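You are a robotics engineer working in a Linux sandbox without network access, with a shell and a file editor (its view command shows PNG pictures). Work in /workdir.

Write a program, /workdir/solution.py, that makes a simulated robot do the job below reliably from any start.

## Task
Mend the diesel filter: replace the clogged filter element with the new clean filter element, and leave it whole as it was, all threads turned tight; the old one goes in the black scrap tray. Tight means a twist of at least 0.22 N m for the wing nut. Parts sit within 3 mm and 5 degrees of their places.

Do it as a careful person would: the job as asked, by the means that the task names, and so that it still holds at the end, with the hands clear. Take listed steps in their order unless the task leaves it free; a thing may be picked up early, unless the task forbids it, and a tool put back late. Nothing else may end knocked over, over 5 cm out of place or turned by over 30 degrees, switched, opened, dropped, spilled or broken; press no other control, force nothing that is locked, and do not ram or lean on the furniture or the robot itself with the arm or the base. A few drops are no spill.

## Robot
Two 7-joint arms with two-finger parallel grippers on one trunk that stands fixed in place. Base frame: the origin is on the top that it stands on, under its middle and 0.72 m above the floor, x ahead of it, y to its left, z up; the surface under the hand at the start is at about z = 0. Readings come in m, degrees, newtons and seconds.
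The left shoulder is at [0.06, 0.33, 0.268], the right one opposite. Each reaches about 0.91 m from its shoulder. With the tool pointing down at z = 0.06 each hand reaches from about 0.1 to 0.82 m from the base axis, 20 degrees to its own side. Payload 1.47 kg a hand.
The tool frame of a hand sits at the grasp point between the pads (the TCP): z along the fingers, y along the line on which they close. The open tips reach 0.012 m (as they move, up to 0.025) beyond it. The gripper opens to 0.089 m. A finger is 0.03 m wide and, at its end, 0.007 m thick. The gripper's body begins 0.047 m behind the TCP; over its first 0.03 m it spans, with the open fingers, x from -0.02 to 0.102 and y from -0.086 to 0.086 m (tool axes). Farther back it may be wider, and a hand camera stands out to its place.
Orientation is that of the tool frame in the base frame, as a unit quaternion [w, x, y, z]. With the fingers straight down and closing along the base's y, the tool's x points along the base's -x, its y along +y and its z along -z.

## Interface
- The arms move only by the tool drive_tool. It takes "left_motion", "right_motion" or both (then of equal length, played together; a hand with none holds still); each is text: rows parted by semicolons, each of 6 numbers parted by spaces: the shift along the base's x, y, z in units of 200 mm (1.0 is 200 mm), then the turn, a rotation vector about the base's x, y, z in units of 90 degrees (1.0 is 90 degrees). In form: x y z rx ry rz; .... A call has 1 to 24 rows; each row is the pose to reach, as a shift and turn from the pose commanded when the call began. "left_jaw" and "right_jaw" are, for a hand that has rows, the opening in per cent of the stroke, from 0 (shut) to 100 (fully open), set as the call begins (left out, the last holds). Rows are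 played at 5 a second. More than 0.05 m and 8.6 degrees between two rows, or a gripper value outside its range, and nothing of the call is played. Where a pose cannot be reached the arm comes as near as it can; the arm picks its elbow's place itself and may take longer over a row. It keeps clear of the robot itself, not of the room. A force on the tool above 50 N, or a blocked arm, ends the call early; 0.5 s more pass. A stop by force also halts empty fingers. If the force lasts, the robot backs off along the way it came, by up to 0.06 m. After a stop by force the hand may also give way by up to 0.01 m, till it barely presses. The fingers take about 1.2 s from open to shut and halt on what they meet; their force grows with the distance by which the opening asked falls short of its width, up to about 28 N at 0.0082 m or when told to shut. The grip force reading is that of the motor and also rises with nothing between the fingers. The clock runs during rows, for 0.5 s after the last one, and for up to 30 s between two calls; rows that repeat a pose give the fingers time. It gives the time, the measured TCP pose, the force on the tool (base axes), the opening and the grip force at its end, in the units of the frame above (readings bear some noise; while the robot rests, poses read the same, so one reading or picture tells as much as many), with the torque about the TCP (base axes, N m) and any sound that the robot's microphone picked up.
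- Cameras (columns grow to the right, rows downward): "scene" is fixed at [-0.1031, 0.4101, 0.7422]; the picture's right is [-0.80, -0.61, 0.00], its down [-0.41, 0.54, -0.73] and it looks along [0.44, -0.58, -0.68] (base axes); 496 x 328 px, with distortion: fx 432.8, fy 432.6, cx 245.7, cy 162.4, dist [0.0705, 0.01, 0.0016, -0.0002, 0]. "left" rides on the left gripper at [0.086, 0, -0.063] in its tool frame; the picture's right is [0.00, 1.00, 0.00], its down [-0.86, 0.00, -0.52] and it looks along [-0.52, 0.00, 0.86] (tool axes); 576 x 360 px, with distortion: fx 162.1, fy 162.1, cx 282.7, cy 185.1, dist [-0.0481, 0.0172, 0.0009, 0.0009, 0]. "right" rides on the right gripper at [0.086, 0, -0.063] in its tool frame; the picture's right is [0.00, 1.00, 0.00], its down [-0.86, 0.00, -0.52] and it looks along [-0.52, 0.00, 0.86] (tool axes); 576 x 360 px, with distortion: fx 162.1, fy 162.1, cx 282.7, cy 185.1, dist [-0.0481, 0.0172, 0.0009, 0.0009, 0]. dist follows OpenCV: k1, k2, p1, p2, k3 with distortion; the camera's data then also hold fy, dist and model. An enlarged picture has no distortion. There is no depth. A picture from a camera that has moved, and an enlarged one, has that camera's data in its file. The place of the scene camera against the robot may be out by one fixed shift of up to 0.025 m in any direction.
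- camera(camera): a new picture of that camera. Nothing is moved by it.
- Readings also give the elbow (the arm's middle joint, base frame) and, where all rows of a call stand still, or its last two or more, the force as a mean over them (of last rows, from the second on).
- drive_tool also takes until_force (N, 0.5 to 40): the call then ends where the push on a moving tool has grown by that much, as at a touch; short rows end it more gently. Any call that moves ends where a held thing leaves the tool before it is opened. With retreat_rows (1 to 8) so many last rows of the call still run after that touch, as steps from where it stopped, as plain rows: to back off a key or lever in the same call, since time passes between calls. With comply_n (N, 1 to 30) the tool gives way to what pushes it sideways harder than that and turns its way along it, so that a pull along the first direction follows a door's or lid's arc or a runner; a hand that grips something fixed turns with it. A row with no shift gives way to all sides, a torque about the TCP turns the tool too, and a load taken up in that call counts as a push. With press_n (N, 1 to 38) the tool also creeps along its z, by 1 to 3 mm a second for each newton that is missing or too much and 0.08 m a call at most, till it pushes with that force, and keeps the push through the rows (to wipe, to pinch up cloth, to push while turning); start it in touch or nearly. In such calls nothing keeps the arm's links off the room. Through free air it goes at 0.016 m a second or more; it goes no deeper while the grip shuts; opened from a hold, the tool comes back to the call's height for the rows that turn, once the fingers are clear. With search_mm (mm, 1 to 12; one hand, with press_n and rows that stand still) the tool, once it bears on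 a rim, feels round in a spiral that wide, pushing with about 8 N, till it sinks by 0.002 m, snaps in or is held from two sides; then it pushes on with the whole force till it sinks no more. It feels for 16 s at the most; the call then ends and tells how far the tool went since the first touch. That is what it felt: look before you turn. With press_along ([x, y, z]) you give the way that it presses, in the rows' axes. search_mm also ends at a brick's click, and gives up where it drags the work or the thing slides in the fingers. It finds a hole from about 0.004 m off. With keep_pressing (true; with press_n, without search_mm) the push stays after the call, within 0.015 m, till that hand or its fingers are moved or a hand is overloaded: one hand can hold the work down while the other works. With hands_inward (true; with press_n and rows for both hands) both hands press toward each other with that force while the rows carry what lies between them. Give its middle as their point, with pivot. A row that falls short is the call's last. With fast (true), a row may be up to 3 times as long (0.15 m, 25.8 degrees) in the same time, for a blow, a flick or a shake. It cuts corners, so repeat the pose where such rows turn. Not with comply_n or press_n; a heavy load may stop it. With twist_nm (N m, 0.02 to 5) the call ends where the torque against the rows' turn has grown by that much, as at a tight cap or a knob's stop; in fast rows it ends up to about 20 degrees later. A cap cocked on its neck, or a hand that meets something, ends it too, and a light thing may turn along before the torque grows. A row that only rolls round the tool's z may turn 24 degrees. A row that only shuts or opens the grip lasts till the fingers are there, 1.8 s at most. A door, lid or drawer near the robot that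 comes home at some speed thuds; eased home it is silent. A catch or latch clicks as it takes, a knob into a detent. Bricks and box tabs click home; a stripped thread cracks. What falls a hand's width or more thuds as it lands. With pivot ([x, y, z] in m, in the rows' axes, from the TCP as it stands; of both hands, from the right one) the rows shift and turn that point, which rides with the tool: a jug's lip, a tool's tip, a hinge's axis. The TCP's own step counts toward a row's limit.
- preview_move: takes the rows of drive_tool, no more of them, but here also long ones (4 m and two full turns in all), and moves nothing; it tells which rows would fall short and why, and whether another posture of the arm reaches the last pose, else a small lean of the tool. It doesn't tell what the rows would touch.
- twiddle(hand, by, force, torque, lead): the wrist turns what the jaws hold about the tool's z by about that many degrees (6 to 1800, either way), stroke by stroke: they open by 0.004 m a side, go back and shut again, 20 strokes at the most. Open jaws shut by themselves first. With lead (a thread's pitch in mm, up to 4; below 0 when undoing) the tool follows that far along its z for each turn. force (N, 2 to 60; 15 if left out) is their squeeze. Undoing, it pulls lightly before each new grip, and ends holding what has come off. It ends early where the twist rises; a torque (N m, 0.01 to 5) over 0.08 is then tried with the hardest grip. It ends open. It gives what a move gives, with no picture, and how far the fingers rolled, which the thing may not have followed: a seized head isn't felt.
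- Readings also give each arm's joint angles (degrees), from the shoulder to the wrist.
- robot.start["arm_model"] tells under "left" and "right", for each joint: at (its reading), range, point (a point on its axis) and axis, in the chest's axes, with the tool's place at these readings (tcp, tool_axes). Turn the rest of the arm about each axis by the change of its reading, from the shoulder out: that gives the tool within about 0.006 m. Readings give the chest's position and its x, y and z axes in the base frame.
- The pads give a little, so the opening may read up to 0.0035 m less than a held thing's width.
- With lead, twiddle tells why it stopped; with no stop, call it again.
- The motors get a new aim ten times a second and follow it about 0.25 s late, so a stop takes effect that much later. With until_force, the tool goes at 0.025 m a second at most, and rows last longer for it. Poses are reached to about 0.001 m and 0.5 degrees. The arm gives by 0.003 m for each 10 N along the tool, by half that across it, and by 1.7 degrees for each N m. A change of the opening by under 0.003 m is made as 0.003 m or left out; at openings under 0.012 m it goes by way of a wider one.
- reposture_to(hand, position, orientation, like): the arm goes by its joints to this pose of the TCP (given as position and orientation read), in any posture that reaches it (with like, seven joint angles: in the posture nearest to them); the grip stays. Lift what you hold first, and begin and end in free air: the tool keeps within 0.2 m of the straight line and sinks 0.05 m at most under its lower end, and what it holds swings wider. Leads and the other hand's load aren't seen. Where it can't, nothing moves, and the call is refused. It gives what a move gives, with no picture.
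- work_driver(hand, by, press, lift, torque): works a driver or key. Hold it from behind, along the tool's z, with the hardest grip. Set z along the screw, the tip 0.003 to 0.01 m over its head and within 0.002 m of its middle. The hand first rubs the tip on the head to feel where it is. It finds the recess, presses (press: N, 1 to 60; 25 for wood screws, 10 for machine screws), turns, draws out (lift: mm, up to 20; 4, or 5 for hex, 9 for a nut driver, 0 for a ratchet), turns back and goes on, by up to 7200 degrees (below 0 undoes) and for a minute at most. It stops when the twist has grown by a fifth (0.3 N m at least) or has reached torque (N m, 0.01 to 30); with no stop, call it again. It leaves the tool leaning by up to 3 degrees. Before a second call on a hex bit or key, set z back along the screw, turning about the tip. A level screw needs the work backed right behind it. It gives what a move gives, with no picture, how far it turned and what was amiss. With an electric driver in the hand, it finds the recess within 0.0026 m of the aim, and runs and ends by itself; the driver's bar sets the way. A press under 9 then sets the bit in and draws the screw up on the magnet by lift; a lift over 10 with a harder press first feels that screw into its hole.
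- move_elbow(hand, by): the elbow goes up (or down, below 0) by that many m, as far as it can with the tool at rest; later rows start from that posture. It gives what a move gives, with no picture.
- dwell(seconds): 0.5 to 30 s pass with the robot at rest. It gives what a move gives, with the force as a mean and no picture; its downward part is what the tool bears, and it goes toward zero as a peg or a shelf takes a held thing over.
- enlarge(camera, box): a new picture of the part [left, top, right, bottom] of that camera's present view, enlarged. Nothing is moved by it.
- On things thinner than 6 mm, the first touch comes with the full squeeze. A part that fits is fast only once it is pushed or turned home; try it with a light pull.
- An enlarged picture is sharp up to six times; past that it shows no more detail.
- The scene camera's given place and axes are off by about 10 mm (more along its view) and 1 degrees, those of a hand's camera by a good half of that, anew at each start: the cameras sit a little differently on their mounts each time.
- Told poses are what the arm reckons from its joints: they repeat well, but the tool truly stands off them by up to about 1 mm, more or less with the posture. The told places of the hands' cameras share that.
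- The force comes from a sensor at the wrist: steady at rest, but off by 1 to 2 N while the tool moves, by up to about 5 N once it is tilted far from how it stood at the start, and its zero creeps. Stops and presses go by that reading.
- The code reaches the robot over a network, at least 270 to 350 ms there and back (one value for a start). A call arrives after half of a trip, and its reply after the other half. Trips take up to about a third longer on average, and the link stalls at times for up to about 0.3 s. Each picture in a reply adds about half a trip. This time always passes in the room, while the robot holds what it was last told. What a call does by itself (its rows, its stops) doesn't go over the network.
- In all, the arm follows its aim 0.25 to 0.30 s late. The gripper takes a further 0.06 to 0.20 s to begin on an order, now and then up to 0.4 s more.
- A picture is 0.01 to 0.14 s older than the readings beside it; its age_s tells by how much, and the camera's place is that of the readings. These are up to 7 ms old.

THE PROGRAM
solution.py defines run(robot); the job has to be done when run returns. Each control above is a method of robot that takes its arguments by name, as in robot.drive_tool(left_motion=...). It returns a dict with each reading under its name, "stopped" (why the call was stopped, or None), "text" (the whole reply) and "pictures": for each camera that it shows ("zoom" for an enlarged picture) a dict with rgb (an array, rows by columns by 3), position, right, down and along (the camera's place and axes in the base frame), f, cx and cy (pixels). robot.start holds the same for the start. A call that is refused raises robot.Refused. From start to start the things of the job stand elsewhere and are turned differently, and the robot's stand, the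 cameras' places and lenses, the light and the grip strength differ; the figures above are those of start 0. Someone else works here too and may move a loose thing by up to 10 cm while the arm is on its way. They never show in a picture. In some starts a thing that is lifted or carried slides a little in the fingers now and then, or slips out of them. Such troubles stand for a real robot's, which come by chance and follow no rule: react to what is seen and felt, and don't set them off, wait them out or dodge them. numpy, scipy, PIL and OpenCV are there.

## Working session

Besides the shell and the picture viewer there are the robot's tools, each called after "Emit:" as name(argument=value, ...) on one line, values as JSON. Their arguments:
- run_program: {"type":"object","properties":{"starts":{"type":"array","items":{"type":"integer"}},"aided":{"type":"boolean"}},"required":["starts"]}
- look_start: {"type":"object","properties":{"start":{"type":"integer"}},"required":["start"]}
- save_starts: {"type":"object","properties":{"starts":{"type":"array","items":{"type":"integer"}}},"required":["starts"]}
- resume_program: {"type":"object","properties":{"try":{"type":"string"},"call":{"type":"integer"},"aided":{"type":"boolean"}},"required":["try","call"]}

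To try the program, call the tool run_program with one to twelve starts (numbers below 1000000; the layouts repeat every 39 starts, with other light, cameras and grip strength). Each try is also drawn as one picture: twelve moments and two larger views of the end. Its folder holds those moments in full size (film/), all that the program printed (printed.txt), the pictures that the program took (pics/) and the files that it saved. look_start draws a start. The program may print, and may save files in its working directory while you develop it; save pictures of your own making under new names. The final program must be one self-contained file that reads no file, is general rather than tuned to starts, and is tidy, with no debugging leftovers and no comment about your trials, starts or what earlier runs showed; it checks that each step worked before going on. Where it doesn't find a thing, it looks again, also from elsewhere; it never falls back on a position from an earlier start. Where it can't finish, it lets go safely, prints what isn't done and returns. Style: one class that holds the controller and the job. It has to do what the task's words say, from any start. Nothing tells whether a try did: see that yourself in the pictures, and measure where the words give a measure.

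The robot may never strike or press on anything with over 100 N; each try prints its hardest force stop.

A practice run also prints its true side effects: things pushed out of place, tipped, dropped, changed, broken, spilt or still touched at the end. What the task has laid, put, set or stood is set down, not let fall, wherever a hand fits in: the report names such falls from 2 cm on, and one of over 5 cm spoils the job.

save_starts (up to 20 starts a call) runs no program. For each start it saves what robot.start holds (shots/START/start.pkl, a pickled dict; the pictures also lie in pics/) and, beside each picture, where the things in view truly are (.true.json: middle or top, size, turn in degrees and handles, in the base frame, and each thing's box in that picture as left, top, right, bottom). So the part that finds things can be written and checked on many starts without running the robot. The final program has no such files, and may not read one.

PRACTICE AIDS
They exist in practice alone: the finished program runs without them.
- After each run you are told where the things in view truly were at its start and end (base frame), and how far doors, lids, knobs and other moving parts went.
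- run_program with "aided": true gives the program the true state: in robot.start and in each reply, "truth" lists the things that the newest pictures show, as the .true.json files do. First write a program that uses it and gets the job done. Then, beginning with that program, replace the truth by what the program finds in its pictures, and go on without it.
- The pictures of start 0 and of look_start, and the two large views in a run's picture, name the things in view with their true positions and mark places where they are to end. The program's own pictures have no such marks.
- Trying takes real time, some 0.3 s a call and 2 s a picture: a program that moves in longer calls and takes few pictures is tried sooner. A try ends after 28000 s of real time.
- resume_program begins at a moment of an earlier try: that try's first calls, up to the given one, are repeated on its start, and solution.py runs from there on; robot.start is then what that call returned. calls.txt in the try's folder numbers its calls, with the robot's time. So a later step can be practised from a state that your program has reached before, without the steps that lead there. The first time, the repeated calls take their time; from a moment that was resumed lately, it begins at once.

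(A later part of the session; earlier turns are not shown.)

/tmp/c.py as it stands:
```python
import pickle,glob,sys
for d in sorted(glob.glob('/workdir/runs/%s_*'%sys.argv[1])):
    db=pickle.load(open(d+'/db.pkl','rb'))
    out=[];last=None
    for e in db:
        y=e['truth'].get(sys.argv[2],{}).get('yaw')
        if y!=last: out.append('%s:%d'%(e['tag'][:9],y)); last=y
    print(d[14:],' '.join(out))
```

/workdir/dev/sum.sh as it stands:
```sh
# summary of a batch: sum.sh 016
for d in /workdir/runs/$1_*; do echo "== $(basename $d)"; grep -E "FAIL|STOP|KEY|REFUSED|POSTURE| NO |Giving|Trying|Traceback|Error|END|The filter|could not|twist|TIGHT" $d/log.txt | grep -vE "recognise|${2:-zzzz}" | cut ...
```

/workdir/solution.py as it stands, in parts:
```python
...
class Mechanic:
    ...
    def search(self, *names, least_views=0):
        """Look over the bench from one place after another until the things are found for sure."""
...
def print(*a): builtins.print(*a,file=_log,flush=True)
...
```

Emit:
run_program(starts=[79,89,93,94,98,99,103,105,107,109,110,112], aided=true)

```text
start 79: the program ran to its end; ended at 1016 s after 508 calls; force stops 0; side effects: none; picture: runs/032_start79/film.png
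truly, at the start (base frame, m): filter bowl middle [0.332, -0.25, 0.076], turned -54.0 degrees; clean filter element middle [0.052, -0.139, 0.038], turned 26.0 degrees; filter lid middle [0.332, -0.25, 0.091], turned -54.0 degrees; wing nut middle [0.332, -0.25, 0.147], turned -54.0 degrees; scrap top [0.483, -0.424, 0.004], turned -29.0 degrees; leaflet middle [0.511, -0.021, 0.133], turned -29.0 degrees; black scrap tray middle [0.483, -0.424, 0.02], turned -29.0 degrees
truly, at the end (base frame, m): filter bowl middle [0.333, -0.25, 0.076], turned -54.0 degrees; filter lid middle [0.333, -0.25, 0.091], turned -54.0 degrees; wing nut middle [0.333, -0.25, 0.147], turned 79.0 degrees; clogged filter element middle [0.484, -0.425, 0.042], turned -89.0 degrees; scrap top [0.483, -0.424, 0.004], turned -29.0 degrees; leaflet middle [0.511, -0.021, 0.133], turned -29.0 degrees; black scrap tray middle [0.483, -0.424, 0.02], turned -29.0 degrees

start 89: the program ran to its end; ended at 910 s after 477 calls; force stops 0; side effects: none; picture: runs/032_start89/film.png
truly, at the start (base frame, m): filter bowl middle [0.212, -0.012, 0.076], turned -74.0 degrees; clean filter element middle [0.161, 0.148, 0.038], turned -39.0 degrees; filter lid middle [0.212, -0.012, 0.091], turned -74.0 degrees; wing nut middle [0.212, -0.012, 0.147], turned -74.0 degrees; scrap top [0.241, -0.246, 0.004], turned -59.0 degrees; leaflet middle [0.555, -0.101, 0.133], turned -89.0 degrees; black scrap tray middle [0.241, -0.246, 0.02], turned -59.0 degrees
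truly, at the end (base frame, m): filter bowl middle [0.213, -0.011, 0.076], turned -75.0 degrees; clean filter element middle [0.213, -0.012, 0.06], turned -52.0 degrees; filter lid middle [0.213, -0.011, 0.091], turned -75.0 degrees; wing nut middle [0.213, -0.011, 0.147], turned -56.0 degrees; clogged filter element middle [0.271, -0.252, 0.042], turned -119.0 degrees; scrap top [0.241, -0.246, 0.004], turned -59.0 degrees; black scrap tray middle [0.241, -0.246, 0.02], turned -59.0 degrees; leaflet middle [0.555, -0.101, 0.133], turned -89.0 degrees

start 93: the program ran to its end; ended at 936 s after 481 calls; force stops 0; side effects: none; picture: runs/032_start93/film.png
truly, at the start (base frame, m): filter bowl middle [0.171, -0.006, 0.076], turned -134.0 degrees; clean filter element middle [0.335, 0.149, 0.038], turned 2.0 degrees; filter lid middle [0.171, -0.006, 0.091], turned -134.0 degrees; wing nut middle [0.171, -0.006, 0.147], turned -134.0 degrees; scrap top [0.254, -0.298, 0.004], turned -94.0 degrees; leaflet middle [0.571, 0.078, 0.133], turned -97.0 degrees; black scrap tray middle [0.254, -0.298, 0.02], turned -94.0 degrees
truly, at the end (base frame, m): filter bowl middle [0.171, -0.006, 0.076], turned -134.0 degrees; clean filter element middle [0.171, -0.005, 0.06], turned 9.0 degrees; filter lid middle [0.17, -0.005, 0.091], turned -140.0 degrees; wing nut middle [0.171, -0.006, 0.147], turned -46.0 degrees; clogged filter element middle [0.276, -0.281, 0.042], turned -179.0 degrees; scrap top [0.254, -0.298, 0.004], turned -94.0 degrees; black scrap tray middle [0.254, -0.298, 0.02], turned -94.0 degrees

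start 94: the program ran to its end; ended at 1286 s after 651 calls; force stops 0; side effects: none; picture: runs/032_start94/film.png
truly, at the start (base frame, m): filter bowl middle [0.291, -0.255, 0.076], turned -135.0 degrees; clean filter element middle [0.221, -0.08, 0.038], turned -107.0 degrees; filter lid middle [0.291, -0.255, 0.091], turned -135.0 degrees; wing nut middle [0.291, -0.255, 0.147], turned -135.0 degrees; scrap top [0.236, -0.474, 0.004], turned -81.0 degrees; black scrap tray middle [0.236, -0.474, 0.02], turned -81.0 degrees; leaflet middle [0.629, -0.318, 0.133], turned -95.0 degrees
truly, at the end (base frame, m): filter bowl middle [0.291, -0.255, 0.076], turned -135.0 degrees; clean filter element middle [0.291, -0.255, 0.06], turned 152.0 degrees; filter lid middle [0.291, -0.256, 0.091], turned 5.0 degrees; wing nut middle [0.291, -0.255, 0.147], turned -106.0 degrees; clogged filter element middle [0.238, -0.493, 0.042], turned 160.0 degrees; scrap top [0.236, -0.474, 0.004], turned -81.0 degrees; black scrap tray middle [0.236, -0.474, 0.02], turned -81.0 degrees; leaflet middle [0.629, -0.318, 0.133], turned -95.0 degrees

start 98: the program ran to its end; ended at 1111 s after 579 calls; force stops 0; side effects: none; picture: runs/032_start98/film.png
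truly, at the start (base frame, m): filter bowl middle [0.283, -0.2, 0.076], turned -58.0 degrees; clean filter element middle [0.167, 0.046, 0.038], turned -154.0 degrees; filter lid middle [0.283, -0.2, 0.091], turned -58.0 degrees; wing nut middle [0.283, -0.2, 0.147], turned -58.0 degrees; scrap top [0.234, -0.411, 0.004], turned -104.0 degrees; leaflet middle [0.582, -0.097, 0.133], turned -76.0 degrees; black scrap tray middle [0.234, -0.411, 0.02], turned -104.0 degrees
truly, at the end (base frame, m): filter bowl middle [0.283, -0.199, 0.076], turned -58.0 degrees; clean filter element middle [0.284, -0.199, 0.06], turned 164.0 degrees; filter lid middle [0.284, -0.199, 0.091], turned -56.0 degrees; wing nut middle [0.283, -0.199, 0.147], turned 102.0 degrees; clogged filter element middle [0.249, -0.436, 0.042], turned -118.0 degrees; scrap top [0.234, -0.411, 0.004], turned -104.0 degrees; black scrap tray middle [0.234, -0.411, 0.02], turned -104.0 degrees; leaflet middle [0.582, -0.097, 0.133], turned -76.0 degrees

start 99: the program ran to its end; ended at 972 s after 501 calls; force stops 0; side effects: none; picture: runs/032_start99/film.png
truly, at the start (base frame, m): filter bowl middle [0.181, -0.02, 0.076], turned -89.0 degrees; clean filter element middle [0.199, 0.153, 0.038], turned 100.0 degrees; filter lid middle [0.181, -0.02, 0.091], turned -89.0 degrees; wing nut middle [0.181, -0.02, 0.147], turned -89.0 degrees; scrap top [0.252, -0.232, 0.004], turned -118.0 degrees; leaflet middle [0.517, -0.095, 0.133], turned -73.0 degrees; black scrap tray middle [0.252, -0.232, 0.02], turned -118.0 degrees
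truly, at the end (base frame, m): filter bowl middle [0.18, -0.02, 0.076], turned -89.0 degrees; clean filter element middle [0.181, -0.019, 0.06], turned 100.0 degrees; filter lid middle [0.18, -0.019, 0.091], turned -88.0 degrees; wing nut middle [0.18, -0.02, 0.147], turned -50.0 degrees; clogged filter element middle [0.263, -0.214, 0.042], turned -129.0 degrees; scrap top [0.252, -0.232, 0.004], turned -118.0 degrees; black scrap tray middle [0.252, -0.232, 0.02], turned -118.0 degrees; leaflet middle [0.517, -0.095, 0.133], turned -73.0 degrees

start 103: the program ran to its end; ended at 1061 s after 538 calls; force stops 0; side effects: none; picture: runs/032_start103/film.png
truly, at the start (base frame, m): filter bowl middle [0.224, -0.175, 0.076], turned -45.0 degrees; clean filter element middle [0.147, 0.006, 0.038], turned 156.0 degrees; filter lid middle [0.224, -0.175, 0.091], turned -45.0 degrees; wing nut middle [0.224, -0.175, 0.147], turned -45.0 degrees; scrap top [0.235, -0.391, 0.004], turned -109.0 degrees; black scrap tray middle [0.235, -0.391, 0.02], turned -109.0 degrees
truly, at the end (base frame, m): filter bowl middle [0.224, -0.175, 0.076], turned -45.0 degrees; clean filter element middle [0.225, -0.174, 0.06], turned 180.0 degrees; filter lid middle [0.225, -0.175, 0.091], turned 87.0 degrees; wing nut middle [0.224, -0.175, 0.147], turned 104.0 degrees; clogged filter element middle [0.254, -0.398, 0.042], turned -101.0 degrees; scrap top [0.235, -0.391, 0.004], turned -109.0 degrees; black scrap tray middle [0.235, -0.391, 0.02], turned -109.0 degrees

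start 105: the program ran to its end; ended at 1074 s after 553 calls; force stops 0; side effects: none; picture: runs/032_start105/film.png
truly, at the start (base frame, m): filter bowl middle [0.222, 0.057, 0.076], turned -105.0 degrees; clean filter element middle [0.215, 0.264, 0.038], turned 47.0 degrees; filter lid middle [0.222, 0.057, 0.091], turned -105.0 degrees; wing nut middle [0.222, 0.057, 0.147], turned -105.0 degrees; scrap top [0.022, -0.167, 0.004], turned -54.0 degrees; leaflet middle [0.502, 0.131, 0.133], turned -89.0 degrees
truly, at the end (base frame, m): filter bowl middle [0.222, 0.057, 0.076], turned -106.0 degrees; clean filter element middle [0.222, 0.057, 0.06], turned -28.0 degrees; filter lid middle [0.222, 0.058, 0.091], turned -109.0 degrees; wing nut middle [0.222, 0.057, 0.147], turned -50.0 degrees; clogged filter element middle [0.011, -0.152, 0.042], turned -165.0 degrees; scrap top [0.022, -0.167, 0.004], turned -54.0 degrees; leaflet middle [0.502, 0.131, 0.133], turned -89.0 degrees; black scrap tray middle [0.022, -0.167, 0.02], turned -54.0 degrees

start 107: the program ran to its end; ended at 951 s after 525 calls; force stops 0; side effects: none; picture: runs/032_start107/film.png
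truly, at the start (base frame, m): filter bowl middle [0.221, 0.056, 0.076], turned -108.0 degrees; clean filter element middle [0.406, 0.138, 0.038], turned 87.0 degrees; filter lid middle [0.221, 0.056, 0.091], turned -108.0 degrees; wing nut middle [0.221, 0.056, 0.147], turned -108.0 degrees; scrap top [0.206, -0.189, 0.004], turned -117.0 degrees; black scrap tray middle [0.206, -0.189, 0.02], turned -117.0 degrees; leaflet middle [0.692, -0.115, 0.133], turned -89.0 degrees
truly, at the end (base frame, m): filter bowl middle [0.224, 0.057, 0.076], turned -108.0 degrees; clean filter element middle [0.224, 0.057, 0.06], turned 69.0 degrees; filter lid middle [0.224, 0.058, 0.091], turned -109.0 degrees; wing nut middle [0.224, 0.057, 0.147], turned -50.0 degrees; clogged filter element middle [0.233, -0.18, 0.042], turned -133.0 degrees; scrap top [0.206, -0.189, 0.004], turned -117.0 degrees; black scrap tray middle [0.206, -0.189, 0.02], turned -117.0 degrees

start 109: the program ran to its end; ended at 987 s after 511 calls; force stops 0; side effects: none; picture: runs/032_start109/film.png
truly, at the start (base frame, m): filter bowl middle [0.192, -0.072, 0.076], turned -46.0 degrees; clean filter element middle [0.11, 0.129, 0.038], turned 69.0 degrees; filter lid middle [0.192, -0.072, 0.091], turned -46.0 degrees; wing nut middle [0.192, -0.072, 0.147], turned -46.0 degrees; scrap top [0.257, -0.304, 0.004], turned -52.0 degrees; black scrap tray middle [0.257, -0.304, 0.02], turned -52.0 degrees; leaflet middle [0.527, -0.154, 0.133], turned -106.0 degrees
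truly, at the end (base frame, m): filter bowl middle [0.192, -0.072, 0.076], turned -47.0 degrees; clean filter element middle [0.192, -0.071, 0.06], turned 50.0 degrees; filter lid middle [0.192, -0.071, 0.091], turned -47.0 degrees; wing nut middle [0.192, -0.072, 0.147], turned -58.0 degrees; clogged filter element middle [0.287, -0.308, 0.042], turned -105.0 degrees; scrap top [0.257, -0.304, 0.004], turned -52.0 degrees; black scrap tray middle [0.257, -0.304, 0.02], turned -52.0 degrees; leaflet middle [0.527, -0.154, 0.133], turned -106.0 degrees

start 110: the program ran to its end; ended at 1285 s after 700 calls; force stops 0; side effects: none; picture: runs/032_start110/film.png
truly, at the start (base frame, m): filter bowl middle [0.196, 0.085, 0.076], turned -117.0 degrees; clean filter element middle [0.29, 0.338, 0.038], turned -174.0 degrees; filter lid middle [0.196, 0.085, 0.091], turned -117.0 degrees; wing nut middle [0.196, 0.085, 0.147], turned -117.0 degrees; scrap top [0.123, -0.145, 0.004], turned -54.0 degrees; leaflet middle [0.59, -0.094, 0.133], turned -99.0 degrees
truly, at the end (base frame, m): filter bowl middle [0.196, 0.084, 0.076], turned -117.0 degrees; clean filter element middle [0.197, 0.084, 0.06], turned 129.0 degrees; filter lid middle [0.196, 0.084, 0.091], turned -117.0 degrees; wing nut middle [0.196, 0.084, 0.147], turned -7.0 degrees; clogged filter element middle [0.127, -0.119, 0.042], turned -128.0 degrees; scrap top [0.123, -0.145, 0.004], turned -54.0 degrees; black scrap tray middle [0.123, -0.145, 0.02], turned -54.0 degrees

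start 112: the program ran to its end; ended at 944 s after 485 calls; force stops 0; side effects: none; picture: runs/032_start112/film.png
truly, at the start (base frame, m): filter bowl middle [0.328, -0.187, 0.076], turned -22.0 degrees; clean filter element middle [0.258, 0.038, 0.038], turned -70.0 degrees; filter lid middle [0.328, -0.187, 0.091], turned -22.0 degrees; wing nut middle [0.328, -0.187, 0.147], turned -22.0 degrees; scrap top [0.433, -0.387, 0.004], turned -63.0 degrees; black scrap tray middle [0.433, -0.387, 0.02], turned -63.0 degrees; leaflet middle [0.539, -0.065, 0.133], turned -50.0 degrees
truly, at the end (base frame, m): filter bowl middle [0.329, -0.187, 0.076], turned -22.0 degrees; clean filter element middle [0.329, -0.187, 0.06], turned -153.0 degrees; filter lid middle [0.329, -0.188, 0.091], turned -19.0 degrees; wing nut middle [0.329, -0.187, 0.147], turned 98.0 degrees; clogged filter element middle [0.435, -0.387, 0.042], turned -67.0 degrees; scrap top [0.433, -0.387, 0.004], turned -63.0 degrees; leaflet middle [0.539, -0.065, 0.133], turned -50.0 degrees; black scrap tray middle [0.433, -0.387, 0.02], turned -63.0 degrees
```

```bash
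cd /workdir; sh dev/sum.sh 032 "twist| NO " 200; python3 /tmp/c.py 032 "filter lid"
```

```text
== 032_start103
 617 #315   STOP stopped in row 4 (right hand): the held thing left the tool; the commanded pose is now the measured one
 617 #315   FAIL slip_on_stud the part has slipped from the fingers p=[329.7 0.6 217.9] yaw=-125 roll=-4 tilt=-0 F=[ 0.3 -0.2 -0.4] Tz=0.00 gap=0.0 j3=-3
Trying again: the part has slipped from the fingers.
The filter has its clean element and is tight; the clogged element is in the scrap tray.
END real 1473 cpu 55 elbow-wall 0.275 right slip_on_stud 241 elbow-dev 0.152 right calibrate_camera 38
== 032_start105
The filter has its clean element and is tight; the clogged element is in the scrap tray.
END real 1671 cpu 58 elbow-wall 0.17 right slip_on_stud 339 elbow-dev 0.078 right set_down 140
== 032_start107
The filter has its clean element and is tight; the clogged element is in the scrap tray.
END real 1463 cpu 46 elbow-wall 0.213 right set_in_tray 205 elbow-dev 0.061 right set_in_tray 206
== 032_start109
 390 #199   STOP stopped in row 6 (right hand): the held thing left the tool; the commanded pose is now the measured one
 390 #199   FAIL lift_from_stud the part has slipped from the fingers p=[191.1 -72.7 224.5] yaw=-120 roll=3 tilt=0 F=[0.  0.2 0.1] Tz=-0.01 gap=9.1 j3=10
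Trying again: the part has slipped from the fingers.
 451 #231   KEY heard thud
 451 #231   STOP stopped in row 6 (right hand): the held thing left the tool; the commanded pose is now the measured one
 451 #231   FAIL slip_on_stud the part has slipped from the fingers p=[110.4 128.3 267.4] yaw=-110 roll=14 tilt=1 F=[0.1 0.3 0.6] Tz=0.00 gap=12.5 j3=24
Trying again: the part has slipped from the fingers.
The filter has its clean element and is tight; the clogged element is in the scrap tray.
END real 1396 cpu 58 elbow-wall 0.221 right calibrate_camera 43 elbow-dev 0.11 right tighten_nut 359
== 032_start110
 625 #331   FAIL slip_on_stud the clamp cup does not go onto the stud p=[340.7 229.0 85.6] yaw=-209 roll=10 tilt=0 F=[ 0.7 -0.5  0.2] Tz=0.00 gap=43.1 j3=-12
Trying again: the clamp cup does not go onto the stud.
 719 #392   FAIL slip_on_stud the clamp cup does not go onto the stud p=[340.5 229.5 85.1] yaw=-210 roll=10 tilt=0 F=[ 0.4 -0.7  0.2] Tz=0.00 gap=44.0 j3=-3
Trying again: the clamp cup does not go onto the stud.
The filter has its clean element and is tight; the clogged element is in the scrap tray.
END real 1745 cpu 73 elbow-wall 0.215 right survey 16 elbow-dev 0.121 left slip_on_stud 409
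== 032_start112
 423 #217    FAIL pick_up the clean element is not where it was p=[257.4 35.2 140.4] yaw=-30 roll=-88 tilt=-0 F=[-0.2  0.   0.2] Tz=0.00 gap=77.6 j3=21
Trying again: the clean element is not where it was.
 428 #218    TIGHT -29 right [257.5 35.2 140.5] [-30.3   0.1]
The filter has its clean element and is tight; the clogged element is in the scrap tray.
END real 1327 cpu 56 elbow-wall 0.527 right set_down 192 elbow-dev 0.101 right slip_on_stud 314
== 032_start79
The filter has its clean element and is tight; the clogged element is in the scrap tray.
END real 1473 cpu 58 elbow-wall 0.199 left use 321 elbow-dev 0.132 right unscrew_nut 58
== 032_start89
The filter has its clean element and is tight; the clogged element is in the scrap tray.
END real 1332 cpu 51 elbow-wall 0.213 right set_in_tray 218 elbow-dev 0.093 right calibrate_camera 24
== 032_start93
The filter has its clean element and is tight; the clogged element is in the scrap tray.
END real 1320 cpu 49 elbow-wall 0.174 right set_in_tray 212 elbow-dev 0.091 right set_in_tray 212
== 032_start94
 327 #172    KEY heard thud
 327 #172    STOP stopped in row 9 (right hand): the held thing left the tool; the commanded pose is now the measured one
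 327 #172    FAIL set_down the part has slipped from the fingers p=[319.5 0.4 285.5] yaw=-118 roll=-10 tilt=0 F=[-0.3 -0.6  0.5] Tz=0.00 gap=0.0 j3=18
Trying again: the part has slipped from the fingers.
 444 #236   KEY heard thud
 444 #236   STOP stopped in row 6 (right hand): the held thing left the tool; the commanded pose is now the measured one
 444 #236   FAIL slip_on_stud the part has slipped from the fingers p=[220.6 -80.9 269.5] yaw=-150 roll=27 tilt=-0 F=[ 0.2 -0.5  0.2] Tz=-0.02 gap=36.4 j3=12
Trying again: the part has slipped from the fingers.
 488 #257    KEY heard thud
 488 #257    STOP stopped in row 6 (right hand): the held thing left the tool; the commanded pose is now the measured one
 488 #257    FAIL set_down the part has slipped from the fingers p=[247.2 104.2 134.2] yaw=-113 roll=-0 tilt=60 F=[ 1.7 -1.  -0.1] Tz=0.24 gap=41.3 j3=2
Trying again: the part has slipped from the fingers.
 740 #375   KEY heard thud, thud
 740 #375   STOP stopped in row 5 (right hand): the held thing left the tool; the commanded pose is now the measured one
 740 #375   FAIL slip_on_stud the part has slipped from the fingers p=[304.8 -22.5 284.4] yaw=-151 roll=23 tilt=0 F=[-0.6 -0.6 -0.3] Tz=-0.01 gap=0.0 j3=-2
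Trying again: the part has slipped from the fingers.
 867 #430    STOP stopped in row 4 (right hand): the held thing left the tool; the commanded pose is now the measured one
 867 #430    FAIL pick_up the part has slipped from the fingers p=[249.9 102.1 120.1] yaw=-114 roll=-0 tilt=0 F=[-0.5 -0.3 -0.3] Tz=-0.03 gap=0.0 j3=-1
Trying again: the part has slipped from the fingers.
 869 #431    TIGHT -29 right [249.9 102.0 119.9] [-113.6   -0.1]
 871 #432   TIGHT -29 right [250.6 101.5 253.5] [-113.7    0.1]
The filter has its clean element and is tight; the clogged element is in the scrap tray.
END real 1603 cpu 100 elbow-wall 0.372 right calibrate_camera 38 elbow-dev 0.145 right unscrew_nut 59
== 032_start98
 461 #232   STOP stopped in row 5 (right hand): the held thing left the tool; the commanded pose is now the measured one
 461 #232   FAIL slip_on_stud the part has slipped from the fingers p=[168.1 45.5 253.0] yaw=-120 roll=14 tilt=0 F=[ 0.1 -0.1  0.1] Tz=0.01 gap=18.7 j3=33
Trying again: the part has slipped from the fingers.
 734 #381   FAIL slip_on_stud the wing nut does not go onto the stud p=[240.0 1.0 81.2] yaw=-108 roll=-10 tilt=0 F=[-0.3 -0.7 -0.2] Tz=0.01 gap=38.0 j3=31
Trying again: the wing nut does not go onto the stud.
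The filter has its clean element and is tight; the clogged element is in the scrap tray.
END real 1519 cpu 65 elbow-wall 0.287 right calibrate_camera 33 elbow-dev 0.153 right unscrew_nut 56
== 032_start99
The filter has its clean element and is tight; the clogged element is in the scrap tray.
END real 1368 cpu 50 elbow-wall 0.188 right slip_on_stud 242 elbow-dev 0.159 right set_down 186
032_start103 survey:-45 put_on:-48 slip_on_s:87
032_start105 survey:-105 lift_from:-106 set_down:-168 slip_on_s:-109
032_start107 survey:-108 set_down:-128 slip_on_s:-110 slip_on_s:-109
032_start109 survey:-46 set_down:-48 slip_on_s:-47 slip_on_s:-46 put_on:-47
032_start110 survey:-117 set_down:-126 slip_on_s:-117 slip_on_s:-116 slip_on_s:-117
032_start112 survey:-22 set_down:37 slip_on_s:-19
032_start79 survey:-54 lift_from:-53 set_down:-4 slip_on_s:-51 put_on:-54
032_start89 survey:-74 set_down:-55 slip_on_s:-75
032_start93 survey:-134 set_down:164 slip_on_s:-140
032_start94 survey:-135 take_off:-167 set_down:167 set_down:53 put_on:-78 set_down:-55 set_down:-42 put_on:-41 slip_on_s:4 slip_on_s:5 put_on:6 tighten_n:5
032_start98 survey:-58 set_down:-101 slip_on_s:-55 slip_on_s:-56
032_start99 survey:-89 set_down:-174 slip_on_s:-89 slip_on_s:-88 put_on:-87 tighten_n:-88
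```

```bash
cd /workdir && grep "mount" runs/032_start110/log.txt; awk '$1>=540 && $1<=800' runs/032_start110/log.txt | grep -vE " NO |load \[|feel 7" | cut -c1-170 | head -90
```

```text
  69 #39     mount [-2.2 -0.1 -3.7 -3.2 7.1 10.5] score 0.53 err=[-0.5 -0.4 0.0] tilt=0
 431 #220     mount [3.1 3.5 1.7 -11.8 1.3 0.6] score 0.62 err=[0.7 -0.3 -0.0] tilt=0
 541 #273      feel 3 to z 30.0 free p=[319.9 -177.5 29.3] yaw=-247 roll=4 tilt=-0 F=[ 1.  -0.3  0.1] Tz=0.00 gap=48.7 j3=12
 547 #277      shut p=[319.9 -178.3 31.8] yaw=-247 roll=4 tilt=0 F=[ 0.9 -1.1  2.3] Tz=-0.03 gap=23.2 j3=12
 547 #278      fit[50] cup ok s=0.44 c=0.81 [319.6 -177.3 -0.0] y33 t0 err=[-2.4 1.7 -0.0] tilt=0
 549 #279  slip_on_stud
 556 #282   elbow [ 49.2 -49.7  11.6 147.2   8.6  81.9  19.1]
 559 #284   elbow [ 49.6 -49.6  12.9 156.9  10.5  72.4  18.4]
 559 #285     fit[51] filter ok s=0.66 c=0.43 [196.6 84.2 0.0] y64 t0 err=[0.6 -0.8 -0.0] tilt=0
 559 #286     fit[52] cup ok s=0.49 c=0.67 [159.3 112.4 186.3] y63 t0 err=[-1.7 2.3 -2.7] tilt=0
 566 #289     feel 4 to z 122.8 TOUCH p=[197.7 83.6 181.2] yaw=-216 roll=-25 tilt=0 F=[ 0.4 -0.4  0.5] Tz=-0.01 gap=22.9 j3=13
 568 #291     fit[53] cup ok s=0.51 c=0.75 [196.9 84.3 149.2] y63 t0 err=[-2.1 2.3 -2.8] tilt=1
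 574 #295     feel 4 to z 122.8 TOUCH p=[198.9 83.2 180.9] yaw=-216 roll=-24 tilt=-0 F=[0.5 0.  0.2] Tz=-0.01 gap=22.9 j3=13
 575 #297     fit[54] cup ok s=0.50 c=0.75 [198.0 84.0 149.1] y63 t0 err=[-1.9 2.0 -2.9] tilt=1
 580 #300     feel 4 to z 122.8 TOUCH p=[196.4 84.8 179.8] yaw=-216 roll=-25 tilt=-0 F=[0.1 0.3 0.1] Tz=0.00 gap=22.9 j3=14
 582 #302     fit[55] cup ok s=0.51 c=0.75 [195.5 85.6 148.0] y63 t0 err=[-1.5 2.6 -2.0] tilt=1
 589 #307     feel 4 to z 122.8 TOUCH p=[198.0 81.6 181.1] yaw=-216 roll=-25 tilt=0 F=[ 0.4 -0.1  0.4] Tz=-0.01 gap=22.9 j3=14
 590 #309     fit[56] cup ok s=0.49 c=0.75 [197.4 82.2 149.3] y63 t0 err=[-2.6 2.2 -2.7] tilt=1
 595 #312     feel 4 to z 122.8 TOUCH p=[198.4 85.0 181.2] yaw=-216 roll=-24 tilt=-0 F=[ 0.8 -0.7  0.4] Tz=0.00 gap=22.9 j3=14
 597 #314     fit[57] cup ok s=0.50 c=0.75 [197.5 85.6 149.4] y63 t0 err=[-2.5 2.6 -2.6] tilt=1
 604 #319     feel 4 to z 122.8 TOUCH p=[195.5 84.4 179.4] yaw=-216 roll=-25 tilt=0 F=[0.2 0.7 0.1] Tz=0.00 gap=22.9 j3=14
 606 #321     fit[58] cup ok s=0.50 c=0.76 [194.7 85.1 147.9] y63 t0 err=[-2.3 2.0 -3.1] tilt=1
 609 #323   set_aside
 609 #323      easiest left [340.9 229.2 31.8] roll 10 tilt 0 merit 35
 609 #323    set_down
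 619 #327       feel 6 to z 51.8 free p=[340.5 228.9 51.8] yaw=-210 roll=10 tilt=-0 F=[ 0.6 -0.4 -0.4] Tz=0.00 gap=22.9 j3=-13
 622 #328       feel 2.5 to z 23.8 TOUCH p=[341.4 229.0 30.1] yaw=-209 roll=10 tilt=-0 F=[ 0.2 -0.1  1.3] Tz=0.00 gap=22.9 j3=-13
 625 #331       fit[59] cup ok s=0.76 c=0.99 [341.8 228.5 0.0] y-0 t0 err=[-1.2 -0.5 0.0] tilt=0
 625 #331       fit[59] cup ok s=0.35 c=0.88 [346.5 224.9 12.9] y180 t175 err=[3.0 -4.6 -3.0] tilt=0
 625 #331   FAIL slip_on_stud the clamp cup does not go onto the stud p=[340.7 229.0 85.6] yaw=-209 roll=10 tilt=0 F=[ 0.7 -0.5  0.2] Tz=0.00 gap=43.1 j3=-12
 625 #331 back_off
 630 #333 put_on cup
 630 #333  choose cup {'right': (35, -66), 'left': (35, 6)}
 630 #333  use left
 630 #333  fetch cup
 630 #333   pick_up cup
 630 #333      hold fitting [341.8 228.5 30.0] roll -0 tilt 0 release 0 merit 35.0
 634 #336      fit[60] cup ok s=0.75 c=0.99 [341.8 228.6 0.0] y0 t0 err=[-1.2 -0.4 0.0] tilt=0
 634 #336      fit[60] cup ok s=0.35 c=0.89 [346.2 226.1 11.6] y180 t175 err=[2.7 -3.5 -4.4] tilt=0
 640 #338      feel 3 to z 30.0 free p=[341.7 228.5 30.2] yaw=-200 roll=-0 tilt=0 F=[ 0.5 -0.2  0.1] Tz=0.01 gap=48.4 j3=-9
 642 #339      shut p=[341.6 228.6 30.3] yaw=-200 roll=0 tilt=0 F=[ 0.6 -0.3  0.5] Tz=0.01 gap=23.6 j3=-9
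 642 #340      fit[61] cup ok s=0.61 c=0.78 [341.0 228.8 0.0] y70 t0 err=[-2.0 -0.2 0.0] tilt=0
 644 #341  slip_on_stud
 650 #344   elbow [ 56.  -47.3   9.2 156.6   7.   70.6  32.9]
 650 #345     fit[62] filter ok s=0.63 c=0.45 [196.0 83.9 0.0] y63 t0 err=[0.0 -0.1 -0.0] tilt=0
 650 #346     fit[63] cup ok s=0.67 c=0.68 [157.2 104.0 185.9] y63 t0 err=[-0.8 0.9 -2.1] tilt=0
 658 #350     feel 4 to z 121.4 TOUCH p=[197.1 83.1 180.7] yaw=-207 roll=-34 tilt=-0 F=[-0.1 -0.2 -0.5] Tz=0.00 gap=23.6 j3=8
 660 #352     fit[64] cup ok s=0.65 c=0.68 [196.9 83.5 150.6] y63 t0 err=[-1.1 0.5 -1.4] tilt=0
 664 #354     feel 4 to z 121.4 TOUCH p=[196.9 83.3 180.6] yaw=-207 roll=-34 tilt=0 F=[-0.1 -0.3  0.4] Tz=0.01 gap=23.6 j3=8
 665 #356     fit[65] cup ok s=0.65 c=0.71 [196.5 84.0 150.0] y63 t0 err=[-1.6 1.0 -1.0] tilt=1
 673 #361     feel 4 to z 121.4 TOUCH p=[195.6 83.8 179.5] yaw=-207 roll=-34 tilt=-0 F=[-0.1 -0.2  0.2] Tz=0.00 gap=23.6 j3=8
 674 #363     fit[66] cup ok s=0.66 c=0.69 [195.1 84.7 148.9] y63 t1 err=[-1.9 1.6 -1.1] tilt=1
 682 #368     feel 4 to z 121.4 TOUCH p=[196.9 81.7 181.2] yaw=-207 roll=-34 tilt=-0 F=[ 0.2 -0.9  0.3] Tz=0.01 gap=23.6 j3=8
 683 #370     fit[67] cup ok s=0.64 c=0.69 [196.6 82.6 150.9] y63 t1 err=[-1.4 1.5 -1.1] tilt=1
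 688 #373     feel 4 to z 121.4 TOUCH p=[196.7 84.5 180.0] yaw=-206 roll=-34 tilt=-0 F=[-0.4 -0.6  0. ] Tz=0.01 gap=23.6 j3=8
 690 #375     fit[68] cup ok s=0.63 c=0.71 [196.3 84.9 149.7] y64 t0 err=[-1.7 0.9 -1.3] tilt=1
 696 #379     feel 4 to z 121.4 TOUCH p=[194.7 83.5 179.5] yaw=-206 roll=-35 tilt=0 F=[ 0.3 -0.3  0.6] Tz=0.01 gap=23.6 j3=9
 697 #381     fit[69] cup ok s=0.65 c=0.68 [194.3 84.2 148.9] y64 t0 err=[-1.7 1.2 -1.1] tilt=1
 701 #383   set_aside
 701 #383      easiest left [340.3 229.5 30.4] roll 10 tilt 0 merit 35
 701 #383    set_down
 706 #386     elbow [ 23.5 -35.7  -2.9 140.5  -1.8  75.2  -8.4]
 712 #388       feel 6 to z 50.4 free p=[340.0 229.4 50.5] yaw=-210 roll=10 tilt=0 F=[ 0.2 -0.7 -0.4] Tz=0.01 gap=23.6 j3=-4
 715 #389       feel 2.5 to z 22.4 TOUCH p=[340.7 229.0 30.7] yaw=-210 roll=10 tilt=0 F=[ 0.7 -0.6 -0.6] Tz=0.01 gap=23.6 j3=-4
 719 #392       fit[70] cup ok s=0.76 c=0.99 [340.5 229.1 0.0] y0 t0 err=[-1.5 0.1 0.0] tilt=0
 719 #392       fit[70] cup ok s=0.34 c=0.89 [344.9 226.1 11.7] y180 t174 err=[2.2 -3.5 -4.3] tilt=0
 719 #392   FAIL slip_on_stud the clamp cup does not go onto the stud p=[340.5 229.5 85.1] yaw=-210 roll=10 tilt=0 F=[ 0.4 -0.7  0.2] Tz=0.00 gap=44.0 j3=-3
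 719 #392 back_off
 728 #396 put_on cup
 728 #396  choose cup {'right': (35, -66), 'left': (35, 6)}
 728 #396  use left
 728 #396  fetch cup
 728 #396   pick_up cup
 728 #396      hold fitting [340.5 229.1 30.0] roll -1 tilt 0 release 0 merit 35.0
 734 #399      fit[71] cup ok s=0.77 c=0.99 [340.7 228.9 0.0] y-0 t0 err=[-1.3 -0.1 0.0] tilt=0
 734 #399      fit[71] cup ok s=0.32 c=0.84 [347.3 224.6 16.0] y180 t180 err=[5.3 -4.4 0.0] tilt=0
 739 #401      feel 3 to z 30.0 free p=[340.9 228.5 29.4] yaw=-199 roll=-1 tilt=0 F=[ 0.2 -0.7  0.5] Tz=0.01 gap=48.7 j3=0
 745 #405      shut p=[340.4 229.2 30.6] yaw=-199 roll=-0 tilt=0 F=[ 0.5 -1.2  0.6] Tz=0.01 gap=23.9 j3=0
 745 #406      fit[72] cup ok s=0.61 c=0.79 [339.5 229.6 -0.0] y61 t0 err=[-2.5 0.6 -0.0] tilt=0
 747 #407  slip_on_stud
 754 #410   elbow [ 53.  -46.5  12.4 155.7  10.   70.5  41.3]
 754 #411     fit[73] filter ok s=0.63 c=0.44 [195.8 83.7 0.0] y63 t0 err=[-0.2 -0.3 -0.0] tilt=0
 754 #412     fit[74] cup ok s=0.66 c=0.66 [152.7 96.3 186.4] y63 t0 err=[-2.3 1.3 -1.6] tilt=0
 763 #417     feel 4 to z 121.6 TOUCH p=[196.3 83.4 180.5] yaw=-197 roll=-45 tilt=0 F=[-0.3  0.3  0.4] Tz=0.01 gap=23.9 j3=11
 765 #419     fit[75] cup ok s=0.62 c=0.68 [195.6 83.8 149.5] y64 t0 err=[-1.4 0.8 -1.5] tilt=1
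 772 #424     feel 4 to z 121.6 TOUCH p=[197.6 82.5 181.2] yaw=-197 roll=-44 tilt=0 F=[ 0.3 -0.5  0.5] Tz=0.00 gap=23.9 j3=12
 773 #426     fit[76] cup ok s=0.63 c=0.68 [197.0 82.9 150.6] y64 t0 err=[-2.0 0.9 -1.4] tilt=1
 785 #432     feel 4 to z 121.6 TOUCH p=[194.8 84.3 151.3] yaw=-196 roll=-45 tilt=0 F=[ 0.  -0.5 -0.6] Tz=0.00 gap=23.9 j3=13
 790 #435     fit[77] cup ok s=0.51 c=0.67 [194.6 85.3 95.6] y64 t0 err=[-1.4 1.3 -1.4] tilt=0
 798 #440    fit[78] filter ok s=0.71 c=0.22 [195.8 84.2 0.0] y63 t0 err=[-0.2 0.2 -0.0] tilt=0
 798 #440    fit[78] cup ok s=0.64 c=0.66 [195.8 84.2 96.5] y63 t0 err=[-0.2 0.2 -0.5] tilt=0
 798 #440 put_on lid
```

```bash
cd /workdir && grep "mount" runs/032_start98/log.txt; awk '$1>=650 && $1<=800' runs/032_start98/log.txt | grep -vE " NO |feel 7" | cut -c1-170 | head -70
```

```text
  72 #42     mount [8.1 -6.2 -12.5 4.6 1.6 1.2] score 0.42 err=[-0.0 -0.1 0.0] tilt=0
 652 #327      feel 3 to z 26.5 free p=[289.8 11.9 25.9] yaw=-135 roll=11 tilt=0 F=[-0.3 -0.4  0. ] Tz=0.01 gap=42.4 j3=10
 655 #329      shut p=[290.1 11.3 26.6] yaw=-135 roll=11 tilt=-0 F=[-0.3 -0.3  0. ] Tz=0.00 gap=17.9 j3=10
 655 #330      fit[61] nut ok s=0.55 c=0.49 [289.9 11.1 -0.0] y45 t0 err=[0.9 -0.9 -0.5] tilt=0
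 655 #330      load [-0.2 0.0 26.6]
 658 #331  slip_on_stud
 666 #335   elbow [ 40.7 -45.4 -15.4 146.3 -10.8  78.5 -88.3]
 669 #337   elbow [ 31.4 -42.9  -9.4 155.7  -7.1  66.9 -93. ]
 669 #338     fit[62] filter ok s=0.57 c=0.64 [283.3 -199.7 0.0] y122 t0 err=[0.3 -0.7 -0.0] tilt=0
 669 #339     fit[63] nut ok s=0.43 c=0.75 [306.6 -237.8 181.8] y120 t0 err=[0.5 -0.8 0.3] tilt=0
 669 #339     load [-0.3 -0.0 26.6]
 676 #342     feel 4 to z 163.1 TOUCH p=[283.3 -199.1 177.5] yaw=-60 roll=-90 tilt=-0 F=[-0.2 -1.2 -0.1] Tz=0.01 gap=17.9 j3=-4
 678 #344     fit[64] nut ok s=0.48 c=0.81 [283.6 -199.3 151.0] y120 t0 err=[0.6 -1.3 0.5] tilt=0
 678 #344     load [-0.3 0.0 26.6]
 685 #349     feel 4 to z 163.1 TOUCH p=[284.1 -199.4 177.8] yaw=-60 roll=-90 tilt=-0 F=[-0.9 -0.8  0.3] Tz=0.02 gap=17.9 j3=-4
 687 #351     fit[65] nut ok s=0.46 c=0.81 [284.3 -199.7 151.3] y121 t0 err=[0.3 -0.7 -0.2] tilt=0
 687 #351     load [-0.3 -0.1 26.6]
 692 #354     feel 4 to z 163.1 TOUCH p=[282.6 -198.6 178.1] yaw=-60 roll=-90 tilt=0 F=[-0.2 -0.9  0.1] Tz=0.02 gap=17.9 j3=-5
 693 #356     fit[66] nut ok s=0.41 c=0.81 [283.2 -198.7 151.0] y120 t0 err=[0.3 -0.8 -0.5] tilt=4
 693 #356     load [-0.1 0.2 26.6]
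 698 #359     feel 4 to z 163.1 TOUCH p=[283.6 -200.6 178.0] yaw=-60 roll=-90 tilt=-0 F=[-0.7  0.1  0. ] Tz=0.02 gap=17.9 j3=-5
 700 #361     fit[67] nut ok s=0.46 c=0.81 [283.9 -201.2 150.6] y121 t0 err=[0.9 -1.3 -0.9] tilt=1
 700 #361     load [-0.9 0.0 26.6]
 705 #364     feel 4 to z 163.1 TOUCH p=[283.7 -197.3 178.3] yaw=-60 roll=-89 tilt=-0 F=[-0.8 -0.6  0.2] Tz=0.01 gap=17.9 j3=-4
 707 #366     fit[68] nut ok s=0.46 c=0.81 [284.5 -198.1 151.7] y121 t0 err=[0.5 -1.1 -0.8] tilt=1
 707 #366     load [-0.9 0.0 26.6]
 712 #369     feel 4 to z 163.1 TOUCH p=[281.8 -199.0 177.7] yaw=-59 roll=-90 tilt=0 F=[ 1.3 -2.4  0.9] Tz=0.02 gap=17.9 j3=-5
 713 #371     fit[69] nut ok s=0.46 c=0.82 [282.2 -200.0 150.7] y120 t0 err=[1.2 -1.0 -0.8] tilt=0
 713 #371     load [-0.9 0.1 26.6]
 717 #373   set_aside
 717 #373      easiest right [240.2 0.9 26.6] roll -10 tilt 0 merit 35
 717 #373    set_down
 727 #377       feel 6 to z 46.6 free p=[241.3 0.6 47.1] yaw=-109 roll=-10 tilt=0 F=[-0.3 -0.5 -0.2] Tz=0.02 gap=17.9 j3=30
 730 #378       feel 2.5 to z 18.6 TOUCH p=[240.0 1.2 25.9] yaw=-108 roll=-10 tilt=0 F=[-0.2 -0.5  0.1] Tz=0.01 gap=17.9 j3=29
 734 #381       fit[70] nut ok s=0.53 c=0.56 [239.8 1.3 0.0] y71 t0 err=[0.8 -0.7 -0.5] tilt=0
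 734 #381   FAIL slip_on_stud the wing nut does not go onto the stud p=[240.0 1.0 81.2] yaw=-108 roll=-10 tilt=0 F=[-0.3 -0.7 -0.2] Tz=0.01 gap=38.0 j3=31
 734 #381 back_off
 741 #383 put_on nut
 741 #383  choose nut {'right': (35, -1), 'left': (35, -28)}
 741 #383  use right
 741 #383  fetch nut
 741 #383   pick_up nut
 741 #383      hold fitting [239.8 1.3 26.5] roll -10 tilt 0 release 0 merit 35.0
 744 #385      fit[71] nut ok s=0.53 c=0.55 [239.3 2.0 0.0] y71 t0 err=[0.3 -0.0 -0.5] tilt=0
 752 #387      feel 3 to z 26.5 free p=[239.3 2.8 26.5] yaw=-108 roll=-10 tilt=0 F=[-0.2 -0.6  0.1] Tz=0.02 gap=43.2 j3=29
 759 #391      shut p=[238.6 2.1 26.4] yaw=-108 roll=-10 tilt=0 F=[-0.2 -0.4  0. ] Tz=0.02 gap=17.9 j3=29
 759 #392      fit[72] nut ok s=0.54 c=0.50 [238.5 1.5 -0.0] y72 t0 err=[0.5 -0.5 -0.5] tilt=0
 759 #392      load [-0.6 -0.1 26.4]
 761 #393  slip_on_stud
 769 #398     fit[73] filter ok s=0.59 c=0.64 [283.2 -199.4 0.0] y122 t0 err=[0.2 -0.4 -0.0] tilt=0
 769 #399     fit[74] nut ok s=0.47 c=0.76 [306.4 -238.1 181.2] y126 t0 err=[0.4 -1.0 -0.3] tilt=0
 769 #399     load [-0.9 -0.0 26.4]
 776 #402     feel 4 to z 162.9 TOUCH p=[283.2 -198.5 177.2] yaw=-60 roll=-89 tilt=0 F=[-0.7 -0.8  0.1] Tz=0.02 gap=17.9 j3=-4
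 778 #404     fit[75] nut ok s=0.49 c=0.82 [283.5 -199.4 150.6] y126 t0 err=[0.4 -1.4 0.1] tilt=1
 778 #404     load [-0.9 -0.0 26.4]
 785 #409     feel 4 to z 162.9 TOUCH p=[284.6 -198.6 177.7] yaw=-59 roll=-90 tilt=0 F=[-0.8 -1.2 -0.1] Tz=0.02 gap=17.9 j3=-4
 787 #411     fit[76] nut ok s=0.48 c=0.82 [285.0 -199.4 151.3] y126 t0 err=[1.1 -1.4 -0.2] tilt=0
 787 #411     load [-0.9 -0.0 26.4]
 794 #416     feel 4 to z 162.9 TOUCH p=[282.3 -197.2 178.1] yaw=-60 roll=-89 tilt=0 F=[-0.5 -0.6  0.5] Tz=0.01 gap=17.9 j3=-3
 796 #418     fit[77] nut ok s=0.47 c=0.82 [282.9 -197.9 151.7] y126 t0 err=[0.9 -0.9 0.2] tilt=1
 796 #418     load [-1.0 0.0 26.4]
```

```bash
cd /workdir && grep -l search_mm dev/*.py src*/*.py runs/*/solution.py | head; awk '$1>=796 && $1<=830' runs/032_start98/log.txt | grep -vE " NO " | cut -c1-170 | head -24; cat > dev/t22.py <<'E'
import re,glob,sys,collections,numpy as np
cnt=collections.defaultdict(list); rel=collections.defaultdict(list)
for d in sorted(sum([glob.glob('/workdir/runs/%s_*'%a) for a in sys.argv[1:]],[])):
    name=None; series=None
    for l in open(d+'/log.txt'):
        m=re.search(r'put_on (\w+)',l)
        if m and 'FAIL' not in l: name=m[1]
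        if re.search(r'#\d+ +slip_on_stud',l): series=[]
        m=re.search(r'feel 4 to z \S+ \w+ p=\[(\S+) (\S+) (\S+)\]',l)
        if m and series is not None: series.append([float(x) for x in m.groups()])
        if series and (re.search(r'#\d+ +(put_on|tighten|set_aside)',l) or 'FAIL' in l):
            ok='set_aside' not in l
            cnt[name].append(len(series) if ok else 9); s=np.array(series)
            if ok and len(s)>1:
                for p in s[:-1]: rel[name].append((round(np.hypot(*(p-s[-1])[:2]),1)))
            series=None
for k in cnt: print(k,sorted(collections.Counter(cnt[k]).items()),'miss dist',sorted(float(x) for x in rel[k]))
E
python3 dev/t22.py 027 031 032
```

```text
 796 #417     feel 7 to z 162.9 TOUCH p=[282.4 -197.1 178.1] yaw=-60 roll=-89 tilt=0 F=[-0.4 -0.5  0.4] Tz=0.01 gap=17.9 j3=-3
 796 #418     fit[77] nut ok s=0.47 c=0.82 [282.9 -197.9 151.7] y126 t0 err=[0.9 -0.9 0.2] tilt=1
 796 #418     load [-1.0 0.0 26.4]
 803 #422     feel 4 to z 162.9 TOUCH p=[282.8 -199.7 168.8] yaw=-60 roll=-90 tilt=-0 F=[ 0.3 -0.4  0.1] Tz=-0.01 gap=17.9 j3=-4
 805 #423     feel 7 to z 162.9 TOUCH p=[282.8 -199.7 168.8] yaw=-60 roll=-90 tilt=-0 F=[ 0.2 -0.3  0.4] Tz=-0.02 gap=17.9 j3=-4
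 805 #424     fit[78] nut ok s=0.50 c=0.81 [283.2 -200.6 142.4] y127 t0 err=[0.2 -1.5 -0.1] tilt=0
 805 #424     load [-0.9 -0.1 26.4]
 815 #429  elbow [ 20.  -44.8   7.9 147.3   5.5  77.6  -5.5]
 817 #431    fit[79] filter ok s=0.49 c=0.63 [283.4 -199.8 0.0] y122 t0 err=[0.4 -0.8 -0.0] tilt=0
 817 #431    fit[79] nut ok s=0.51 c=0.68 [283.4 -199.8 143.1] y127 t0 err=[0.4 -0.8 0.6] tilt=0
 817 #431 tighten_nut
 817 #431  put_on nut
 821 #434     fit[80] filter ok s=0.50 c=0.62 [283.5 -199.8 0.0] y122 t0 err=[0.5 -0.8 -0.0] tilt=0
 821 #434     fit[80] nut ok s=0.51 c=0.69 [283.5 -199.8 143.4] y127 t0 err=[0.5 -0.8 0.9] tilt=0
 826 #437    fit[81] filter ok s=0.49 c=0.62 [283.5 -199.9 0.0] y122 t0 err=[0.5 -0.9 -0.0] tilt=0
 826 #437    fit[81] nut ok s=0.49 c=0.69 [283.5 -199.9 143.1] y126 t0 err=[0.5 -0.9 0.6] tilt=0
cup [(1, 35), (9, 2)] miss dist []
lid [(1, 28), (3, 3), (4, 4)] miss dist [0.8, 1.0, 1.0, 1.0, 1.1, 1.3, 1.4, 1.7, 1.7, 1.9, 2.2, 2.2, 2.2, 2.3, 2.4, 2.4, 2.7, 3.3]
nut [(1, 59), (2, 1), (3, 2), (4, 4), (5, 1), (6, 2), (9, 1)] miss dist [0.5, 0.8, 1.1, 1.2, 1.2, 1.3, 1.3, 1.4, 1.4, 1.5, 1.5, 1.6, 1.7, 1.9, 1.9, 2.0, 2.0, 2.0, 2.1, 2.3, 2.5, 2.5, 2.6, 2.8, 2.9, 3.0, 3.0, 3.0, 3.1, 3.6, 3.8]
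```

```bash
cd /workdir && cat > solution.py <<'E'
import numpy as np
def run(robot):
    s=robot.start
    hand='left' if s['left_finger_gap']<0.04 and s['left_position'][2]<0.3 else 'right'
    def show(r):
        print(r['clock'],r[hand+'_position'],r[hand+'_contact_force'],r[hand+'_finger_gap'],r['stopped'],[(t['name'],t.get('centre'),t.get('tilt'),t.get('yaw')) for t in r.get('truth') or [] if t['name'] in('filter bowl','wing nut','brass clamp cup')])
    show(robot.camera(camera=hand) | robot.dwell(seconds=0.5))
    r=robot.drive_tool(**{hand+'_motion':'0 0 0 0 0 0; 0 0 0 0 0 0'},press_n=6,search_mm=4)
    print(r['text']); show(r)
    r=robot.camera(camera=hand); print([(t['name'],t.get('centre'),t.get('tilt'),t.get('yaw')) for t in r.get('truth') or []])
    show(robot.dwell(seconds=1))
E
```

```text
(no output)
```

Emit:
resume_program(try="032_start98", call=344, aided=true)

```text
start 98: the program ran to its end; ended at 686 s after 5 calls; force stops 0; side effects: ff nut is still touched; picture: runs/033_start98/film.png
truly, at the start (base frame, m): filter bowl middle [0.283, -0.2, 0.076], turned -58.0 degrees; clean filter element middle [0.167, 0.046, 0.038], turned -154.0 degrees; filter lid middle [0.283, -0.2, 0.091], turned -58.0 degrees; wing nut middle [0.283, -0.2, 0.147], turned -58.0 degrees; scrap top [0.234, -0.411, 0.004], turned -104.0 degrees; leaflet middle [0.582, -0.097, 0.133], turned -76.0 degrees; black scrap tray middle [0.234, -0.411, 0.02], turned -104.0 degrees
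truly, at the end (base frame, m): filter bowl middle [0.283, -0.199, 0.076], turned -58.0 degrees; clean filter element middle [0.284, -0.199, 0.06], turned 164.0 degrees; filter lid middle [0.283, -0.199, 0.091], turned -56.0 degrees; wing nut middle [0.283, -0.199, 0.154], turned 121.0 degrees; clogged filter element middle [0.249, -0.436, 0.042], turned -118.0 degrees; scrap top [0.234, -0.411, 0.004], turned -104.0 degrees; black scrap tray middle [0.234, -0.411, 0.02], turned -104.0 degrees; leaflet middle [0.582, -0.097, 0.133], turned -76.0 degrees
680.2 [0.2832, -0.1989, 0.1775] [-0.1, -0.5, -0.1] 0.0179 None [('filter bowl', [0.283, -0.199, 0.076], 0, -58.0), ('wing nut', [0.283, -0.198, 0.162], 0, 121.0)]
clock: 683.4
left_position: [-0.128, 0.2619, 0.6301]
left_orientation: [0.001, -0.174, 0.985, -0.002]
left_contact_force: [1.2, -0.1, 0.1]
left_mean force: [1.25, -0.1, 0.03]
left_torque: [0.01, 0.2, -0.02]
left_finger_gap: 0.0889
left_grip_force: 0.1
left_joint angles: [152.5, -16.8, 4.0, 56.3, 1.5, 140.6, -2.5]
left_elbow: [0.089, 0.349, 0.564]
right_position: [0.2829, -0.1997, 0.1693]
right_orientation: [0.002, 0.498, 0.867, 0.0]
right_contact_force: [0.1, -0.4, 0.3]
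right_mean force: [-1.64, -1.3, 3.71]
right_torque: [0.08, -0.01, 0.01]
right_finger_gap: 0.0179
right_grip_force: 23.1
right_joint angles: [35.0, -41.1, -4.5, 161.5, -3.6, 59.4, -86.8]
right_elbow: [-0.0629, -0.4211, 0.5231]
right joints allow a turn about the tool's z of: [320.0, -150.0]
the right tool went since the first touch: [-0.0004, -0.0009, -0.0081]
chest position: [0.0001, -0.0, 0.268]
chest axes: [[1.0, 0.0, 0.0], [0.0, 1.0, 0.0], [0.0, 0.0, 1.0]]
stopped in row 2 (right hand): it sank and bears again, or is held from two sides; the commanded pose is now the measured one
683.4 [0.2829, -0.1997, 0.1693] [0.1, -0.4, 0.3] 0.0179 stopped in row 2 (right hand): it sank and bears again, or is held from two sides; the commanded pose is now the measured one [('filter bowl', [0.283, -0.199, 0.076], 0, -58.0), ('wing nut', [0.283, -0.199, 0.154], 0, 121.0)]
[('filter bowl', [0.283, -0.199, 0.076], 0, -58.0), ('clean filter element', [0.284, -0.199, 0.06], 0, 164.0), ('filter lid', [0.283, -0.199, 0.091], 0, -56.0), ('wing nut', [0.283, -0.199, 0.154], 0, 121.0), ('clogged filter element', [0.249, -0.436, 0.042], 0, -118.0), ('scrap', None, None, -104.0), ('black scrap tray', [0.234, -0.411, 0.02], 0, -104.0), ('leaflet', [0.582, -0.097, 0.133], 0, -76.0)]
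685.8 [0.2829, -0.1997, 0.1693] [-0.2, -0.4, 0.0] 0.0179 None [('filter bowl', [0.283, -0.199, 0.076], 0, -58.0), ('wing nut', [0.283, -0.199, 0.154], 0, 121.0)]
```

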